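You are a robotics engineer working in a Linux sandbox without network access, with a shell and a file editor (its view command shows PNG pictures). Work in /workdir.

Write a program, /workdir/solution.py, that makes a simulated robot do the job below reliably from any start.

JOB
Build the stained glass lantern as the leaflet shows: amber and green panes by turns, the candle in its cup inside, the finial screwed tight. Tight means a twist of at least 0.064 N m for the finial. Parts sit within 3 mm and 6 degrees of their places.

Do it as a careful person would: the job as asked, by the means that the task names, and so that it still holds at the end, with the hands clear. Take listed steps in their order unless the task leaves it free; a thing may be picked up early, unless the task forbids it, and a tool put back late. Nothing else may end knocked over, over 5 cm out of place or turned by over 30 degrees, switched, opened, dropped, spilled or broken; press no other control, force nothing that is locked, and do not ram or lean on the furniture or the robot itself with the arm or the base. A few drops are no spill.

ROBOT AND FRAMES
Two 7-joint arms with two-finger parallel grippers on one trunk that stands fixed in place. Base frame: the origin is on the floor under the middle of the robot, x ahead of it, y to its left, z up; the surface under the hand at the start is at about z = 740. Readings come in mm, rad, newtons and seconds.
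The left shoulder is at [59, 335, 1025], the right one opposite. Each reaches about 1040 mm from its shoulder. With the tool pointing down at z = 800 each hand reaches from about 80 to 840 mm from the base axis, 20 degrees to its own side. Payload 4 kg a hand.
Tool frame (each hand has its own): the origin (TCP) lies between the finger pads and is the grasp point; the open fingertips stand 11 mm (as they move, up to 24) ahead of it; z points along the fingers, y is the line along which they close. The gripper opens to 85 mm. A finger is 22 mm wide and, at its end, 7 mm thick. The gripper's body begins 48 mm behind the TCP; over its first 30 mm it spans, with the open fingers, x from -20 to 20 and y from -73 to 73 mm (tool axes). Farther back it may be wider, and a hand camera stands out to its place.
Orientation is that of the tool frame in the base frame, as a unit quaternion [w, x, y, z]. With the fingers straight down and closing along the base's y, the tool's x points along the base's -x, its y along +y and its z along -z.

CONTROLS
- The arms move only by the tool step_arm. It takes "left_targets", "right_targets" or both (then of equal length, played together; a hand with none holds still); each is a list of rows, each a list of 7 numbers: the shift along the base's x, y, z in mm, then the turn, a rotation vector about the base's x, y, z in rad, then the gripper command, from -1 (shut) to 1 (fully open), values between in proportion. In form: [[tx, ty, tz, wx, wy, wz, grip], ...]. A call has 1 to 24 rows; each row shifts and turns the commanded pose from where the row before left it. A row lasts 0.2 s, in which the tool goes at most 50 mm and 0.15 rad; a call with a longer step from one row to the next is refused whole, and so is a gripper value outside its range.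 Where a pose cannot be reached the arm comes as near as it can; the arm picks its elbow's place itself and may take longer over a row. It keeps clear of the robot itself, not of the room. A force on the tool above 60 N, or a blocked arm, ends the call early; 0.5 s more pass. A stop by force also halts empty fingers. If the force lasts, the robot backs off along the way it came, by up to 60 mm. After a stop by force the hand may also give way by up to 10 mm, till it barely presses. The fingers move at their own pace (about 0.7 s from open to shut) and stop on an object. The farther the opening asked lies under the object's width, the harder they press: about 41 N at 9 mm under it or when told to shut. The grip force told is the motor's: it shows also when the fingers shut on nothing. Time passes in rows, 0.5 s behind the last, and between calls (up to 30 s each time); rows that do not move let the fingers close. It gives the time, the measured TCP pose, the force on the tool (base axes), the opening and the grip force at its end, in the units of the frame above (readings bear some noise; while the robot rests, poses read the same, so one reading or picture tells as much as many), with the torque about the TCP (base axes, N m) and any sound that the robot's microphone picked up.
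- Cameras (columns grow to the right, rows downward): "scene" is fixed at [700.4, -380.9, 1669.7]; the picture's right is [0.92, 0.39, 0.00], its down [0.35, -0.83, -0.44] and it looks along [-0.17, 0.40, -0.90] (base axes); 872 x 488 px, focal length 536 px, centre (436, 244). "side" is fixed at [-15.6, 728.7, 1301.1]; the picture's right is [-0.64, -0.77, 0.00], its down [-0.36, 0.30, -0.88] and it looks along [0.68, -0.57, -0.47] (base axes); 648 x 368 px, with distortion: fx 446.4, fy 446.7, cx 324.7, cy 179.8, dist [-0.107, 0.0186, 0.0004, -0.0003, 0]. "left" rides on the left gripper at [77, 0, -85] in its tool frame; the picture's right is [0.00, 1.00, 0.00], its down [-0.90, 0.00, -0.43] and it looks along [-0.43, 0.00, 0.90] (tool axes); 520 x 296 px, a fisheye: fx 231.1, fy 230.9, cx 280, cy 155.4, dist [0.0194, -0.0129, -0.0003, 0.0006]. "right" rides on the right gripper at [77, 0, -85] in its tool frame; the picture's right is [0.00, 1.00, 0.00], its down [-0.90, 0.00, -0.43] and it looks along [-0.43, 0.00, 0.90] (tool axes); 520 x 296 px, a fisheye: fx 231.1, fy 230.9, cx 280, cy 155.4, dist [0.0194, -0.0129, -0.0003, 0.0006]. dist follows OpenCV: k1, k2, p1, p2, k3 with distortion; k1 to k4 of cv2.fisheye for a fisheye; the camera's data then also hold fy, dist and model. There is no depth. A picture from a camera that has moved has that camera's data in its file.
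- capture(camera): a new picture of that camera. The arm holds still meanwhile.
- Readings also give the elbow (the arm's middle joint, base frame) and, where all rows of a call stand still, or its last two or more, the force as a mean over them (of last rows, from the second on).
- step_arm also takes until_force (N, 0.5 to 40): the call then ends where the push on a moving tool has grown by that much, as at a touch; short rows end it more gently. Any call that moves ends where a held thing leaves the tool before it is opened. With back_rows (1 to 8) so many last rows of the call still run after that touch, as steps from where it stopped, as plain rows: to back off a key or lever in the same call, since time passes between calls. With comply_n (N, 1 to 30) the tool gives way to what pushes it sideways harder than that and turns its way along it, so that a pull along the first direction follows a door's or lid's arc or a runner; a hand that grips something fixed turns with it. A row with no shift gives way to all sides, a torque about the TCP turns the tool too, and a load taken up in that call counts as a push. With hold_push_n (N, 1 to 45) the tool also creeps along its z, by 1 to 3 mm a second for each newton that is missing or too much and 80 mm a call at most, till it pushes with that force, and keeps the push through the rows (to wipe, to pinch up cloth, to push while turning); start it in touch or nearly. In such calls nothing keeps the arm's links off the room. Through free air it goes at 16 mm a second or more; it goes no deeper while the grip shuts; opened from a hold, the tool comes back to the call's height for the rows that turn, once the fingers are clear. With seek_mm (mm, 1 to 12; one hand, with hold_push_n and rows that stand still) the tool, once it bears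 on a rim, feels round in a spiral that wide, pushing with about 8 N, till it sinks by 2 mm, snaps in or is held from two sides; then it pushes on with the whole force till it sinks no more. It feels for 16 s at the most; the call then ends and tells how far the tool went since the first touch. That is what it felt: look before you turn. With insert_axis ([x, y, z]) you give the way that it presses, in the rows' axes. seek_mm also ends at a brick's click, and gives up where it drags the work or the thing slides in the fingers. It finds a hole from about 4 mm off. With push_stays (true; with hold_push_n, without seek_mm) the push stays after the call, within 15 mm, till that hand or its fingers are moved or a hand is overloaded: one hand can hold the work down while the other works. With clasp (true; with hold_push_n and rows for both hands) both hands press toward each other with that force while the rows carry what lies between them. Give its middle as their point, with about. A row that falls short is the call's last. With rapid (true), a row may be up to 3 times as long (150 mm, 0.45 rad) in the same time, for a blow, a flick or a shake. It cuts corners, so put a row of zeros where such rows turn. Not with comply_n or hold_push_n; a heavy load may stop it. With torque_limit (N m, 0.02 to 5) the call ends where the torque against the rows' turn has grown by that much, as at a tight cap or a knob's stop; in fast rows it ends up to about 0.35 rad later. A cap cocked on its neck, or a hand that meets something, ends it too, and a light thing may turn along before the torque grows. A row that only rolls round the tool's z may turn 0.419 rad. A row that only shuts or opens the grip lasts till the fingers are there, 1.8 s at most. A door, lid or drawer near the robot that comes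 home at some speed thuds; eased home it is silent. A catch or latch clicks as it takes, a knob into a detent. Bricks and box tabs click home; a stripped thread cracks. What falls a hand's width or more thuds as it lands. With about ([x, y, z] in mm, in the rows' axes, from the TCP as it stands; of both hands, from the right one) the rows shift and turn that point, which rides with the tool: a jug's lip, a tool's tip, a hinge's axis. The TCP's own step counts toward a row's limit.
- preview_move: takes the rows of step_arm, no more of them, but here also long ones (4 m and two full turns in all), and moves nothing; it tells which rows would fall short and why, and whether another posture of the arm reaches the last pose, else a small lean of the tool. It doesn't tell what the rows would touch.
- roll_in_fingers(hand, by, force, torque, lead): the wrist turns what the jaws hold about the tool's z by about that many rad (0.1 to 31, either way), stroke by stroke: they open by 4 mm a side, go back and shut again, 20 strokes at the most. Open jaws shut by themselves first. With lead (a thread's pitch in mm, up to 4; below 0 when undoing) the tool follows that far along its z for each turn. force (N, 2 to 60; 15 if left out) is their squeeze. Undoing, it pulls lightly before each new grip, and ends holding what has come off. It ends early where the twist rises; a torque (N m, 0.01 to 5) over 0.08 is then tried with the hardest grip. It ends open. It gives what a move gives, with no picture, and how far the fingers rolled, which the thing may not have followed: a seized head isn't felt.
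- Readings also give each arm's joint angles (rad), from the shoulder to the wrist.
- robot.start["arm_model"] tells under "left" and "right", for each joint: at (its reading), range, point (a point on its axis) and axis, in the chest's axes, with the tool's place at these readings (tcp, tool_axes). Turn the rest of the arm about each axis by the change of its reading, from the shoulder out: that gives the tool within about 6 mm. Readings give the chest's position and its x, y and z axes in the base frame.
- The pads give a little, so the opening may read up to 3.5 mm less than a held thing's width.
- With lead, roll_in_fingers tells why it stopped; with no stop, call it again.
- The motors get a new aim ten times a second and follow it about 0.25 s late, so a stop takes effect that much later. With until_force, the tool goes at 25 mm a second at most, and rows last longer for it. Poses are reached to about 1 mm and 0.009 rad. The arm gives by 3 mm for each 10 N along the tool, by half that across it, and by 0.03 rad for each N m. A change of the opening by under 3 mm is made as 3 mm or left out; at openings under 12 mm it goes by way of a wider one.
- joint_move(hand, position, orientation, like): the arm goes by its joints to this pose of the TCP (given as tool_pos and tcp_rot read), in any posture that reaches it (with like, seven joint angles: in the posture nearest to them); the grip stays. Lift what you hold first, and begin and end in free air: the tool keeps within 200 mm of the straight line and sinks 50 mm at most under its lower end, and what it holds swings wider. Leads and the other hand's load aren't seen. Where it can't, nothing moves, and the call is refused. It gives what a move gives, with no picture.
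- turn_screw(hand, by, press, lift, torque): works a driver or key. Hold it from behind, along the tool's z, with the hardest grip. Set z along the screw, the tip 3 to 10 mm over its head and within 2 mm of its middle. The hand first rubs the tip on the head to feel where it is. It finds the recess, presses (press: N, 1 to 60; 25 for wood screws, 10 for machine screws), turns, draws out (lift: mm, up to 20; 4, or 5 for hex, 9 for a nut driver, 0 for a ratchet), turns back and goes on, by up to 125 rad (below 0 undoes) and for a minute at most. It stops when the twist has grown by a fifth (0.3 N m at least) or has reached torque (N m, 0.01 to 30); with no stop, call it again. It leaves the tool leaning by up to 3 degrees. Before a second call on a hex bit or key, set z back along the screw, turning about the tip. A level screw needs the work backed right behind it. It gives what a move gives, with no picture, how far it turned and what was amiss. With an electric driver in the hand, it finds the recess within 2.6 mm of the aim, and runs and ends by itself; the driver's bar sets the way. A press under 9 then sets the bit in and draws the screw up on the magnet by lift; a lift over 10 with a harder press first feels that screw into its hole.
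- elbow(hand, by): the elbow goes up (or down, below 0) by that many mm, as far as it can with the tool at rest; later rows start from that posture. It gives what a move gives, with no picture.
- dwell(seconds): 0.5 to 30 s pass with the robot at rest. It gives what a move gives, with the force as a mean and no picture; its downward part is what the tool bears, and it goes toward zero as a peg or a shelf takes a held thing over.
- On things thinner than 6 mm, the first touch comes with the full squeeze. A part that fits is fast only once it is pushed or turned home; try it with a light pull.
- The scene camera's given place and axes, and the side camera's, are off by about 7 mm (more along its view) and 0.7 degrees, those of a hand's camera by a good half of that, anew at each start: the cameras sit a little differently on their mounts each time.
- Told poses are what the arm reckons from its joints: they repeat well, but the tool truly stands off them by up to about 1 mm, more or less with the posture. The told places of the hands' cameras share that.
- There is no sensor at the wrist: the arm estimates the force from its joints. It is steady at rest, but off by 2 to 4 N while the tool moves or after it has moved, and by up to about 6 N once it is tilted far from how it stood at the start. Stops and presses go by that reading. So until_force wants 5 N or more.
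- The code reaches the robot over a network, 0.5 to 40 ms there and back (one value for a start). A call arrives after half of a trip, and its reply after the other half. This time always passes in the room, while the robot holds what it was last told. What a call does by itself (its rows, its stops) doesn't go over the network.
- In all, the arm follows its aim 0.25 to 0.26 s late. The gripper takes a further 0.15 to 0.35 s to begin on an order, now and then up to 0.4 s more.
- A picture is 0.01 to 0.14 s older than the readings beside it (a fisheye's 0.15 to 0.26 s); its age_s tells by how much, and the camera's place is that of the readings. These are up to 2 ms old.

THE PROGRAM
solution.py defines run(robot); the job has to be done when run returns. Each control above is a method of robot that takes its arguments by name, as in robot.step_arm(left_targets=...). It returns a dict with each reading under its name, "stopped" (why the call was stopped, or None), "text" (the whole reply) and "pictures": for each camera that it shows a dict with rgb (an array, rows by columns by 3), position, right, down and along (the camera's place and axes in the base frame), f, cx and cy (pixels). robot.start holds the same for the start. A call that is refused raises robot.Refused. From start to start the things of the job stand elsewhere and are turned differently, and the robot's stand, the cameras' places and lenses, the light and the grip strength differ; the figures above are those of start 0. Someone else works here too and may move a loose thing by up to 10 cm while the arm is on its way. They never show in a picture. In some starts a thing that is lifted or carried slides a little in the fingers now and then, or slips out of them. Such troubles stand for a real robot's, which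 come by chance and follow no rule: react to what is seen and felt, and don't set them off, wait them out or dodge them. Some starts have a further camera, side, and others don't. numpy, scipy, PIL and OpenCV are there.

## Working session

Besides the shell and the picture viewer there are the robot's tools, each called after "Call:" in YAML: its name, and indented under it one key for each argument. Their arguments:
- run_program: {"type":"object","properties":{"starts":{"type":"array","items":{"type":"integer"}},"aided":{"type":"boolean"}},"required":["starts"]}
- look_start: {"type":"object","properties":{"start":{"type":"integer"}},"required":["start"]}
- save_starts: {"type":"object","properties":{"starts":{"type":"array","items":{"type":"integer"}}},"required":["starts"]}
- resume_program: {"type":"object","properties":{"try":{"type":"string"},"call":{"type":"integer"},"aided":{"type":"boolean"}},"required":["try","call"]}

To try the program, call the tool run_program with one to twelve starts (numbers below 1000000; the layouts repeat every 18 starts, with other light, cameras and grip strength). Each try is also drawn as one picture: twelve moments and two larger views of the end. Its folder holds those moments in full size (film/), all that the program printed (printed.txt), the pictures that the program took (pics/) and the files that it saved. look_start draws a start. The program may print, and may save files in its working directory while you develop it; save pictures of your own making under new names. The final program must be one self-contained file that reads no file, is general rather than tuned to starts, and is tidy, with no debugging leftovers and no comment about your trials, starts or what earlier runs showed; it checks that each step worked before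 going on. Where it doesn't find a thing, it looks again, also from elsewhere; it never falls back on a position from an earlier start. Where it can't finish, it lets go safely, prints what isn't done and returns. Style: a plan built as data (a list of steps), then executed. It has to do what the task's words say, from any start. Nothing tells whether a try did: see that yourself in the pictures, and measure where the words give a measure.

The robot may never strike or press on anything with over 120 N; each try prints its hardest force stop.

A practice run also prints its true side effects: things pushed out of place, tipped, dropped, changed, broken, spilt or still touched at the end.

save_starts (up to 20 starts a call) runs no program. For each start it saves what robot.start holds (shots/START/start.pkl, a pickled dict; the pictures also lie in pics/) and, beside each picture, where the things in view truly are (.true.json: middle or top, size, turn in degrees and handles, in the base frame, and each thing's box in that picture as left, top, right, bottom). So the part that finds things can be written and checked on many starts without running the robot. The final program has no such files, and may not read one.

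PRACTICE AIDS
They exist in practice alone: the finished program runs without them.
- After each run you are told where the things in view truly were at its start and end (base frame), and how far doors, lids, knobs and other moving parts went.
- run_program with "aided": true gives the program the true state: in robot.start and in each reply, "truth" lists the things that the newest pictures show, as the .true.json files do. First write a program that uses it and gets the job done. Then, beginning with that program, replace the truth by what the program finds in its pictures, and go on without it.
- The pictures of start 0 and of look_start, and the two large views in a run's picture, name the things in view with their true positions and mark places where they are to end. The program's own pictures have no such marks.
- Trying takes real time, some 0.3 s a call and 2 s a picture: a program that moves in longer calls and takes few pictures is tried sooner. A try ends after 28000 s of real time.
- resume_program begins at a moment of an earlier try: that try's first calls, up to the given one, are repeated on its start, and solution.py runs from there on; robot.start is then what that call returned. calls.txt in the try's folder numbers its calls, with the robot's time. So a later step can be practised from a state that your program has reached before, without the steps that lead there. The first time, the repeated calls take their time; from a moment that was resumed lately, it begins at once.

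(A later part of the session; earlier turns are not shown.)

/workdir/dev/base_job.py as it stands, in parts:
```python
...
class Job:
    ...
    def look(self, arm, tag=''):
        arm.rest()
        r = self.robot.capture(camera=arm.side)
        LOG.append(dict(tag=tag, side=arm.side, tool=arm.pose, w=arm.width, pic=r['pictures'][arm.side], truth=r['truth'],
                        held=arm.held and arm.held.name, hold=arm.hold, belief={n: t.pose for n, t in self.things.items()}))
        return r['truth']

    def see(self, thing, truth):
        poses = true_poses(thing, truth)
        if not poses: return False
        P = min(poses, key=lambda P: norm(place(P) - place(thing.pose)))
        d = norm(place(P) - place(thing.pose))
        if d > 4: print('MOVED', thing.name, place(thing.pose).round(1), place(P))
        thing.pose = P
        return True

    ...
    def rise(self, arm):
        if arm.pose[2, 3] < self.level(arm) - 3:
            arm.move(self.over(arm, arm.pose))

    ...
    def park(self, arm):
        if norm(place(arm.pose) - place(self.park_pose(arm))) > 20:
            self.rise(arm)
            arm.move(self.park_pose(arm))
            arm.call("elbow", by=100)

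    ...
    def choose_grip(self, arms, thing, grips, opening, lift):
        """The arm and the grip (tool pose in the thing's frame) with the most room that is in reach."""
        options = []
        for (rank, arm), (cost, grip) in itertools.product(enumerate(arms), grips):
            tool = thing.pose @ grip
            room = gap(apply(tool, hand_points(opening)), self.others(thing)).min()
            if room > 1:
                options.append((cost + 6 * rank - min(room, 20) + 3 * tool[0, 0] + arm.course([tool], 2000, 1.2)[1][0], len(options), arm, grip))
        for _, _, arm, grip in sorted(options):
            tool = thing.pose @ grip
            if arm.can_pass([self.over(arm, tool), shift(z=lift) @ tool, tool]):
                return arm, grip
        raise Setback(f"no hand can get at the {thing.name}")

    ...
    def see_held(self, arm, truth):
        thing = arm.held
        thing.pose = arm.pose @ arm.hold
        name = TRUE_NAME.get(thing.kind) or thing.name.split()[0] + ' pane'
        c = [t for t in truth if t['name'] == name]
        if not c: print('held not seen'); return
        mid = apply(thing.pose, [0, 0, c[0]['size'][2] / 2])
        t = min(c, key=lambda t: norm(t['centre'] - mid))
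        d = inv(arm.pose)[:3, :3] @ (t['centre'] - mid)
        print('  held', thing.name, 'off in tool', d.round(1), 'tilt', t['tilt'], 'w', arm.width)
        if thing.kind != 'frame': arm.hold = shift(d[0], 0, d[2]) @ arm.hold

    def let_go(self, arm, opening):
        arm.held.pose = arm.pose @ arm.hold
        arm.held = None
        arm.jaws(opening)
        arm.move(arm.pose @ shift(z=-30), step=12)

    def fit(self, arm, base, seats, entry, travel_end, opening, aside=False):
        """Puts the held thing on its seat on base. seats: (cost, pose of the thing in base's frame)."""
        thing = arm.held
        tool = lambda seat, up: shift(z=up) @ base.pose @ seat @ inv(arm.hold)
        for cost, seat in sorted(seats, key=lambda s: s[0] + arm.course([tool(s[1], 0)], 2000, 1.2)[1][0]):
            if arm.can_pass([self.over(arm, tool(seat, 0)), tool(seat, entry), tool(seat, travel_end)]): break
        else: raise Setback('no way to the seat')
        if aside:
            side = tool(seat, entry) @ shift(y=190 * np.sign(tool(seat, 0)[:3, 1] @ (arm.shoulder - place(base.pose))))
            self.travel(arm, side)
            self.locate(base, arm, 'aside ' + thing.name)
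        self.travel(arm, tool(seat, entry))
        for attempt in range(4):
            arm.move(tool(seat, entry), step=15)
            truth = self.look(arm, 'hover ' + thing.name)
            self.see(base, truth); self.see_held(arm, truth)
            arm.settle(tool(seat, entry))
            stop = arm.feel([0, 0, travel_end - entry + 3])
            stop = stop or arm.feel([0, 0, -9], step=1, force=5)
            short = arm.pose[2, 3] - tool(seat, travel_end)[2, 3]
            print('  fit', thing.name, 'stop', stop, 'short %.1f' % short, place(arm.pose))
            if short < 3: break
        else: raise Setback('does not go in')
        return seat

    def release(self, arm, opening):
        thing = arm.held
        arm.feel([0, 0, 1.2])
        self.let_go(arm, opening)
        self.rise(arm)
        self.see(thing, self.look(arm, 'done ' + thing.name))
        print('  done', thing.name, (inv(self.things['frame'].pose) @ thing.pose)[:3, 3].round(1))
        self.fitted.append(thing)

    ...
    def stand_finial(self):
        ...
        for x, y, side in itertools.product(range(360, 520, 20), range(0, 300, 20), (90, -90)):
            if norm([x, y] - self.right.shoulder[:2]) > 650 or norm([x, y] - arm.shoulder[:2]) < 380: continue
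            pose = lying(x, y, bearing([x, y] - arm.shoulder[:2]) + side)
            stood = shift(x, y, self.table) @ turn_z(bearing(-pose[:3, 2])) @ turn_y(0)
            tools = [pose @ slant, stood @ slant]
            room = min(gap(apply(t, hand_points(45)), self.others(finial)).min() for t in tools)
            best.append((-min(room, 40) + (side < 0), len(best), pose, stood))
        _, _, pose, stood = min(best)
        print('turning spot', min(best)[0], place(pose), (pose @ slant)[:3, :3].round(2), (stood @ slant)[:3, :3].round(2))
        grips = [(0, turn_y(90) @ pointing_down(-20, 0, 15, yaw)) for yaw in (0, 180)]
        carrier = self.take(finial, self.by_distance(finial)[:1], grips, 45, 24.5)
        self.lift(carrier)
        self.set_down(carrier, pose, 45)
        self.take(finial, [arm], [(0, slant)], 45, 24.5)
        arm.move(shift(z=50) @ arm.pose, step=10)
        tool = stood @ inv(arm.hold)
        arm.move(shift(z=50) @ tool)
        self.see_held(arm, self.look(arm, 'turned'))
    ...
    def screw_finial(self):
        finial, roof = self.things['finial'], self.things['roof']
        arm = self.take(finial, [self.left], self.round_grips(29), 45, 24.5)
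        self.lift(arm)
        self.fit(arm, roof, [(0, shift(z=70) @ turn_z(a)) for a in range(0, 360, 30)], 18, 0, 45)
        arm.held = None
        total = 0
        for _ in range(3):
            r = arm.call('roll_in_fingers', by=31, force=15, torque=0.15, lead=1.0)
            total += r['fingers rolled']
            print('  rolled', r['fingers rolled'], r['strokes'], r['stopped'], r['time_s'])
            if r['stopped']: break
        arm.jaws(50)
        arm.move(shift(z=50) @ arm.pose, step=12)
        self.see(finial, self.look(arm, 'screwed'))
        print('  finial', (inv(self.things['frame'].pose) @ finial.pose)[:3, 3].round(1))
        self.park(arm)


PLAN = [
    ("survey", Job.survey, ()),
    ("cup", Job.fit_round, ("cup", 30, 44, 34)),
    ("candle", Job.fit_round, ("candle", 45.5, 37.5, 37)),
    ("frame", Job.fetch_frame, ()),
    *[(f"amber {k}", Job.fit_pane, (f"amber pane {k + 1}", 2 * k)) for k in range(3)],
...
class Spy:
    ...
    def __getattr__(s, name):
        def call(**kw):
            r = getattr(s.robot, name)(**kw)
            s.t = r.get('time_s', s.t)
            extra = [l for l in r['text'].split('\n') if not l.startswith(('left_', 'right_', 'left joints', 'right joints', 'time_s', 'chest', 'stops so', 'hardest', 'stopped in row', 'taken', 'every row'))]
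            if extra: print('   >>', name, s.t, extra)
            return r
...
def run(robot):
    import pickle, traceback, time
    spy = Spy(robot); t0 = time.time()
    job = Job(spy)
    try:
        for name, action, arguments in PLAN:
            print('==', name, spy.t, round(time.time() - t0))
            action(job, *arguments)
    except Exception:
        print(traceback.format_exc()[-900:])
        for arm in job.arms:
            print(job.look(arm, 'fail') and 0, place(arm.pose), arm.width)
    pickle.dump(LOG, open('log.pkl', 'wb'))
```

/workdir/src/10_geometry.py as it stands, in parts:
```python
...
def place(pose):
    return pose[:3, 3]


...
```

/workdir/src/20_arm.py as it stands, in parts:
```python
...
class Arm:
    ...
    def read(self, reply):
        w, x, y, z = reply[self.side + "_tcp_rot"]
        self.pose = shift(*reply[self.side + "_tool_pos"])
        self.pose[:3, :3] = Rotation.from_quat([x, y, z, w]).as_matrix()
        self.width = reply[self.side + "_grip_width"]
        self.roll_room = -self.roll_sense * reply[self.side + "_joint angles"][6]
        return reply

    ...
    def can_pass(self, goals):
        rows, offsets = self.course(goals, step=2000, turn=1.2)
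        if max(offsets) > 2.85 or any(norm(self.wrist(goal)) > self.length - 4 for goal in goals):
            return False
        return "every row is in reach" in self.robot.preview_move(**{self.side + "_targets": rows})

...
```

View /workdir/runs/015_start0/film.png

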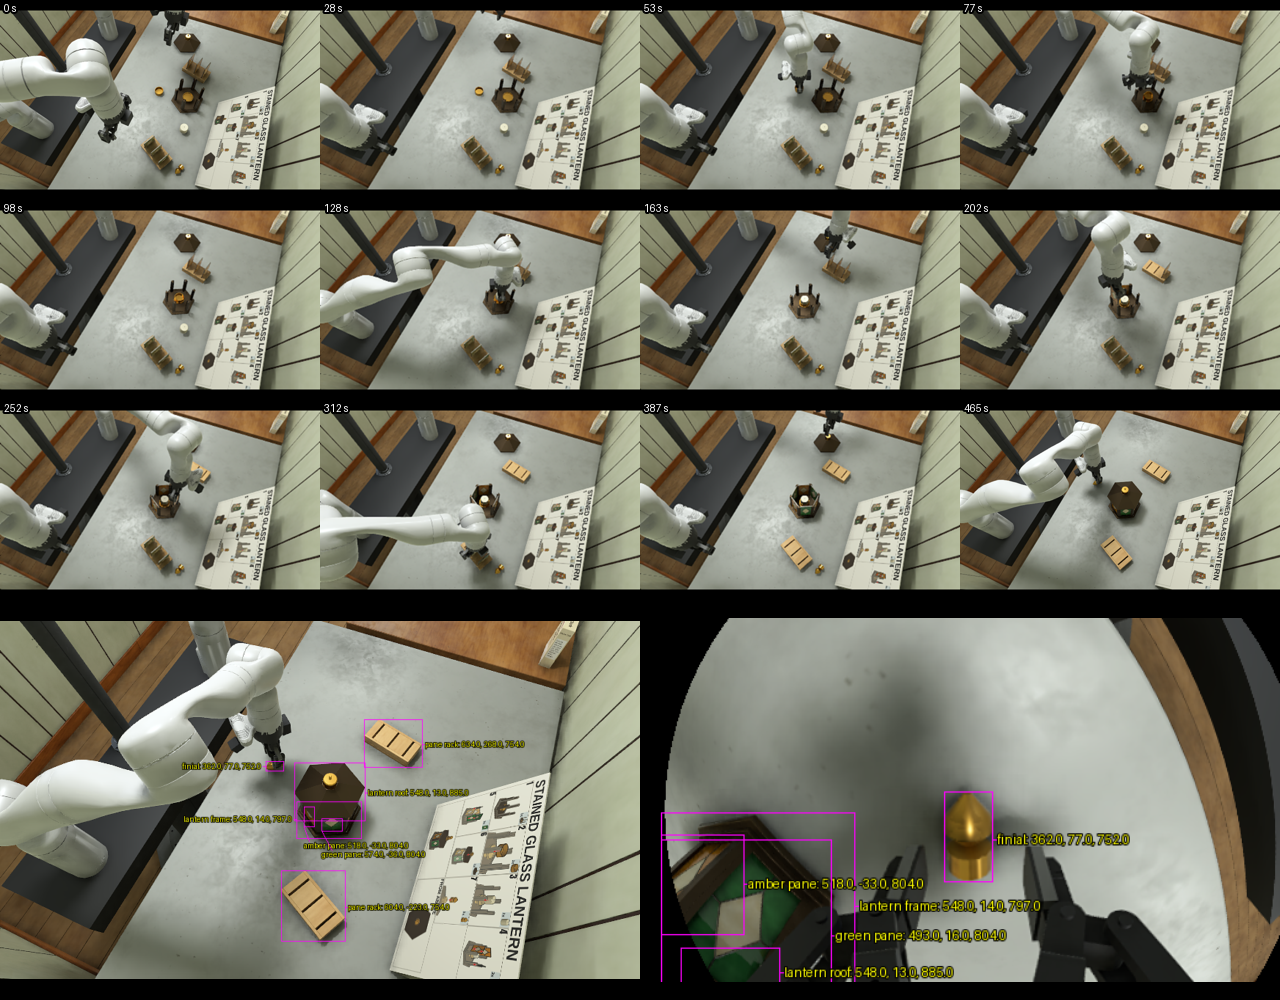

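```bash
cd /workdir && python - <<'E'
s=open('dev/base_job.py').read()
s=s.replace("""            tool = thing.pose @ grip
            if arm.can_pass([self.over""","""            tool = thing.pose @ grip
            self.park(self.left if arm is self.right else self.right)
            if arm.can_pass([self.over""")
s=s.replace("""        for _ in range(3):
            r = arm.call('roll_in_fingers', by=31""","""        for _ in range(1):
            r = arm.call('roll_in_fingers', by=6.3""")
s=s.replace("""    try:
        for name, action, arguments in PLAN:
            print('==', name, spy.t, round(time.time() - t0))
            action(job, *arguments)
    except Exception:
        print(traceback.format_exc()[-900:])
        for arm in job.arms:
            print(job.look(arm, 'fail') and 0, place(arm.pose), arm.width)
""","""    for name, action, arguments in PLAN:
        print('==', name, spy.t, round(time.time() - t0))
        try:
            action(job, *arguments)
        except Exception:
            print('FAIL', traceback.format_exc()[-300:])
            for arm in job.arms:
                T = job.look(arm, 'fail'); print(place(arm.pose), arm.width, [(t['name'], t['centre'], t['tilt']) for t in T if t['tilt'] > 4 or arm.held and arm.held.kind in t['name']])
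                if arm.held and arm.width < 10: arm.held = None
                if arm.held: job.let_go(arm, 85)
                job.rise(arm); job.look(arm, 'fail')
""")
s=s.replace("if d > 4: print('MOVED'","if norm((place(P) - place(thing.pose))[:2]) > 4: print('MOVED'")
s=s.replace("        print('  held', thing.name,","        if norm(d) > 1.6 and thing.kind != 'frame' or 4 < t['tilt'] < 86: print('  SLID', thing.name,")
s=s.replace("            if extra: print","            if extra and name != 'elbow': print")
s=s.replace("            print('  fit', thing.name,","            if short > 2: print('  fit', thing.name,")
s=s.replace("        print('  done', thing.name","        if 0: print('  done', thing.name")
s=s.replace("        print('==', name, spy.t, round(time.time() - t0))","        print('==', name, spy.t, round(time.time() - t0), end=' ')")
s=s.replace("        print('turning spot', min(best)[0], place(pose), (pose @ slant)[:3, :3].round(2), (stood @ slant)[:3, :3].round(2))\n","")
open('dev/base_job.py','w').write(s)
E
cat src/10_geometry.py src/20_arm.py dev/base_things.py dev/base_job.py > solution.py && python -c "import solution"
```

```text
(no output)
```

Call:
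run_program:
  starts: [1,2,3,4]
  aided: true

```text
start 1: the program ran to its end; ended at 514 s after 408 calls; force stops 0; side effects: none; picture: runs/016_start1/film.png
truly, at the start (base frame, mm): lantern frame middle [596.0, 2.0, 797.0], turned -167.0 degrees; candle cup middle [533.0, 147.0, 752.0], turned -143.0 degrees; lantern candle middle [443.0, 6.0, 761.0], turned 25.0 degrees; amber pane middle [502.0, 310.0, 798.0], turned -93.0 degrees; amber pane middle [550.0, 308.0, 798.0], turned -93.0 degrees; amber pane middle [598.0, 305.0, 798.0], turned -93.0 degrees; green pane middle [540.0, -159.0, 798.0], turned -95.0 degrees; green pane middle [588.0, -163.0, 798.0], turned -95.0 degrees; green pane middle [636.0, -167.0, 798.0], turned -95.0 degrees; lantern roof middle [693.0, 503.0, 778.0], turned 164.0 degrees; finial middle [450.0, -264.0, 752.0], turned 112.0 degrees; pane rack middle [548.0, 308.0, 754.0], turned -93.0 degrees; lantern leaflet middle [828.0, 173.0, 873.0], turned -85.0 degrees; pane rack middle [586.0, -163.0, 754.0], turned -95.0 degrees
truly, at the end (base frame, mm): lantern frame middle [558.0, -2.0, 797.0], turned -167.0 degrees; candle cup middle [557.0, -2.0, 786.0], turned -32.0 degrees; lantern candle middle [557.0, -1.0, 799.0], turned 133.0 degrees; amber pane middle [517.0, -40.0, 804.0], turned -47.0 degrees; amber pane middle [612.0, -18.0, 804.0], turned -107.0 degrees; amber pane middle [545.0, 54.0, 804.0], turned -167.0 degrees; green pane middle [571.0, -56.0, 804.0], turned -167.0 degrees; green pane middle [598.0, 37.0, 804.0], turned 133.0 degrees; green pane middle [504.0, 15.0, 804.0], turned 73.0 degrees; lantern roof middle [558.0, -1.0, 885.0], turned -48.0 degrees; finial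 middle [558.0, -1.0, 939.0], turned 85.0 degrees; pane rack middle [548.0, 308.0, 754.0], turned -93.0 degrees; pane rack middle [586.0, -163.0, 754.0], turned -95.0 degrees
== survey 0 0 == cup 41.2 32 == candle 77.7 70 == frame 111.8 102 drag [596.    2.  739.5] [[590.0, 0.0], [560.0, 0.0]]
frame at [558.   -2.  739.5] -167.0
== amber 0 128.8 121 == amber 1 158.5 156 == amber 2 190.1 193   fit amber pane 3 stop True short 2.2 [546.5  53.9 875.4]
== green 0 220.2 228 == green 1 257.6 269 == green 2 290.4 311 == roof 324.7 353 == stand 367.6 393   set down -0.7063577788741213
MOVED finial [377.6  56.4 753.7] [381.14203558  54.38390978 751.9532267 ]
  stood 0.364496518141209
== screw 443.0 459    >> roll_in_fingers 505.5 ['fingers rolled: 6.301', 'strokes: 4']
  rolled 6.301 4 None 505.5
  finial [ -0.2  -1.  176.5]

start 2: the program ran to its end; ended at 520 s after 407 calls; force stops 0; side effects: none; picture: runs/016_start2/film.png
truly, at the start (base frame, mm): lantern frame middle [574.0, -26.0, 797.0], turned 105.0 degrees; candle cup middle [411.0, 65.0, 752.0], turned -12.0 degrees; lantern candle middle [402.0, -46.0, 761.0], turned 102.0 degrees; amber pane middle [518.0, 167.0, 798.0], turned -86.0 degrees; amber pane middle [566.0, 171.0, 798.0], turned -86.0 degrees; amber pane middle [614.0, 174.0, 798.0], turned -86.0 degrees; green pane middle [605.0, -213.0, 798.0], turned -98.0 degrees; green pane middle [653.0, -219.0, 798.0], turned -98.0 degrees; green pane middle [701.0, -226.0, 798.0], turned -98.0 degrees; lantern roof middle [620.0, 385.0, 778.0], turned 158.0 degrees; finial middle [639.0, -335.0, 752.0], turned 97.0 degrees; pane rack middle [564.0, 171.0, 754.0], turned -86.0 degrees; pane rack middle [651.0, -219.0, 754.0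], turned -98.0 degrees; lantern leaflet middle [874.0, -2.0, 873.0], turned -88.0 degrees
truly, at the end (base frame, mm): lantern frame middle [556.0, -14.0, 797.0], turned 104.0 degrees; candle cup middle [556.0, -14.0, 786.0], turned 74.0 degrees; lantern candle middle [556.0, -14.0, 799.0], turned -14.0 degrees; amber pane middle [517.0, 26.0, 804.0], turned 44.0 degrees; amber pane middle [540.0, -68.0, 804.0], turned -16.0 degrees; amber pane middle [610.0, 0.0, 804.0], turned 104.0 degrees; green pane middle [501.0, -28.0, 804.0], turned 103.0 degrees; green pane middle [594.0, -54.0, 804.0], turned -136.0 degrees; green pane middle [571.0, 40.0, 804.0], turned -16.0 degrees; lantern roof middle [556.0, -14.0, 885.0], turned -16.0 degrees; finial middle [556.0, -14.0, 939.0], turned 3.0 degrees; pane rack middle [651.0, -219.0, 754.0], turned -98.0 degrees
== survey 0 0 == cup 38.2 30 == candle 74.0 64 == frame 113.7 102 drag [574.  -26.  739.5] [[555.0, -10.0]]
frame at [556.  -14.  739.5] 104.00000000000006
== amber 0 131.2 119 == amber 1 167.7 159 == amber 2 196.9 197 == green 0 230.2 236 == green 1 266.6 276 == green 2 297.9 314 == roof 332.4 357 == stand 379.3 399   set down -0.5004912126067893
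MOVED finial [342.7   4.3 753.7] [3.46321188e+02 1.62827318e-01 7.52034731e+02]
  stood -0.14574282773935465
== screw 455.7 467    >> roll_in_fingers 512.7 ['fingers rolled: 6.301', 'strokes: 4']
  rolled 6.301 4 None 512.7
  finial [  0.    0.  176.5]

start 3: the program ran to its end; ended at 545 s after 419 calls; force stops 0; side effects: none; picture: runs/016_start3/film.png
truly, at the start (base frame, mm): lantern frame middle [669.0, 61.0, 797.0], turned 148.0 degrees; candle cup middle [424.0, 29.0, 752.0], turned -128.0 degrees; lantern candle middle [511.0, -150.0, 761.0], turned 168.0 degrees; amber pane middle [512.0, 246.0, 798.0], turned -63.0 degrees; amber pane middle [555.0, 269.0, 798.0], turned -63.0 degrees; amber pane middle [597.0, 291.0, 798.0], turned -63.0 degrees; green pane middle [644.0, -232.0, 798.0], turned -113.0 degrees; green pane middle [688.0, -251.0, 798.0], turned -113.0 degrees; green pane middle [732.0, -270.0, 798.0], turned -113.0 degrees; lantern roof middle [625.0, 485.0, 778.0], turned -19.0 degrees; finial middle [596.0, -449.0, 752.0], turned 150.0 degrees; pane rack middle [687.0, -251.0, 754.0], turned -113.0 degrees; pane rack middle [553.0, 268.0, 754.0], turned -63.0 degrees
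truly, at the end (base frame, mm): lantern frame middle [560.0, -3.0, 797.0], turned 143.0 degrees; candle cup middle [560.0, -3.0, 786.0], turned -7.0 degrees; lantern candle middle [559.0, -3.0, 799.0], turned -69.0 degrees; amber pane middle [505.0, 4.0, 804.0], turned 83.0 degrees; amber pane middle [583.0, -55.0, 804.0], turned 23.0 degrees; amber pane middle [593.0, 42.0, 804.0], turned -37.0 degrees; green pane middle [526.0, -47.0, 804.0], turned 143.0 degrees; green pane middle [616.0, -10.0, 804.0], turned -96.0 degrees; green pane middle [538.0, 48.0, 804.0], turned 23.0 degrees; lantern roof middle [560.0, -3.0, 885.0], turned 142.0 degrees; finial middle [560.0, -3.0, 939.0], turned 85.0 degrees; pane rack middle [553.0, 268.0, 754.0], turned -63.0 degrees
== survey 0 0 == cup 43.8 34 == candle 78.6 69 == frame 112.2 103 drag [669.   61.  739.5] [[650.0, 40.0], [620.0, 10.0], [590.0, 5.0], [560.0, 5.0]]
MOVED frame [560.2   2.7 738.9] [560.   -3.  739.5]
frame at [560.   -3.  739.5] 143.0
== amber 0 138.6 130 == amber 1 176.9 174 == amber 2 209.8 213 == green 0 239.9 251 == green 1 275.2 290   fit green pane 2 stop True short 11.0 [614.9  -9.8 885.2]
== green 2 311.8 338 == roof 344.8 377 == stand 392.0 419   set down -0.699476525523437
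MOVED finial [377.9  57.7 753.4] [382.16782638  53.35845171 751.95052489]
  stood 0.6023128877820909
== screw 472.0 492    >> roll_in_fingers 536.3 ['fingers rolled: 6.301', 'strokes: 4']
  rolled 6.301 4 None 536.3
  finial [  0.    0.  176.5]

start 4: the program ran to its end; ended at 520 s after 411 calls; force stops 0; side effects: none; picture: runs/016_start4/film.png
truly, at the start (base frame, mm): lantern frame middle [604.0, 61.0, 797.0], turned 105.0 degrees; candle cup middle [420.0, 265.0, 752.0], turned -128.0 degrees; lantern candle middle [416.0, 123.0, 761.0], turned -51.0 degrees; amber pane middle [608.0, 382.0, 798.0], turned -116.0 degrees; amber pane middle [651.0, 361.0, 798.0], turned -116.0 degrees; amber pane middle [694.0, 340.0, 798.0], turned -116.0 degrees; green pane middle [477.0, -117.0, 798.0], turned -77.0 degrees; green pane middle [524.0, -106.0, 798.0], turned -77.0 degrees; green pane middle [570.0, -95.0, 798.0], turned -77.0 degrees; lantern roof middle [629.0, 555.0, 778.0], turned -79.0 degrees; finial middle [341.0, -203.0, 752.0], turned 147.0 degrees; pane rack middle [522.0, -106.0, 754.0], turned -77.0 degrees; pane rack middle [650.0, 362.0, 754.0], turned -116.0 degrees
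truly, at the end (base frame, mm): lantern frame middle [532.0, 63.0, 797.0], turned 116.0 degrees; candle cup middle [532.0, 63.0, 786.0], turned -32.0 degrees; lantern candle middle [533.0, 63.0, 799.0], turned 41.0 degrees; amber pane middle [486.0, 94.0, 804.0], turned 56.0 degrees; amber pane middle [529.0, 7.0, 804.0], turned 176.0 degrees; amber pane middle [582.0, 88.0, 804.0], turned -64.0 degrees; green pane middle [482.0, 38.0, 804.0], turned -64.0 degrees; green pane middle [579.0, 32.0, 804.0], turned 56.0 degrees; lantern roof middle [532.0, 63.0, 885.0], turned 115.0 degrees; finial middle [532.0, 63.0, 939.0], turned -94.0 degrees; pane rack middle [522.0, -106.0, 754.0], turned -76.0 degrees; pane rack middle [649.0, 362.0, 754.0], turned -116.0 degrees
== survey 0 0 == cup 39.1 31 == candle 73.3 65 == frame 106.3 98 drag [604.   61.  739.5] [[590.0, 50.0], [560.0, 45.0], [530.0, 45.0]]
MOVED frame [530.8  45.3 738. ] [532.   63.  739.5]
frame at [532.   63.  739.5] 116.00000000000001
== amber 0 127.2 121 == amber 1 165.7 164 == amber 2 198.0 202 == green 0 234.8 247 == green 1 272.4 289 == green 2 301.8 328 == roof 336.7 372 == stand 382.4 415   set down -0.3982336230741339
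  stood -0.26237328538331894
== screw 458.4 485    >> roll_in_fingers 512.0 ['fingers rolled: 6.301', 'strokes: 3']
  rolled 6.301 3 None 512.0
  finial [  0.    0.  176.5]
```

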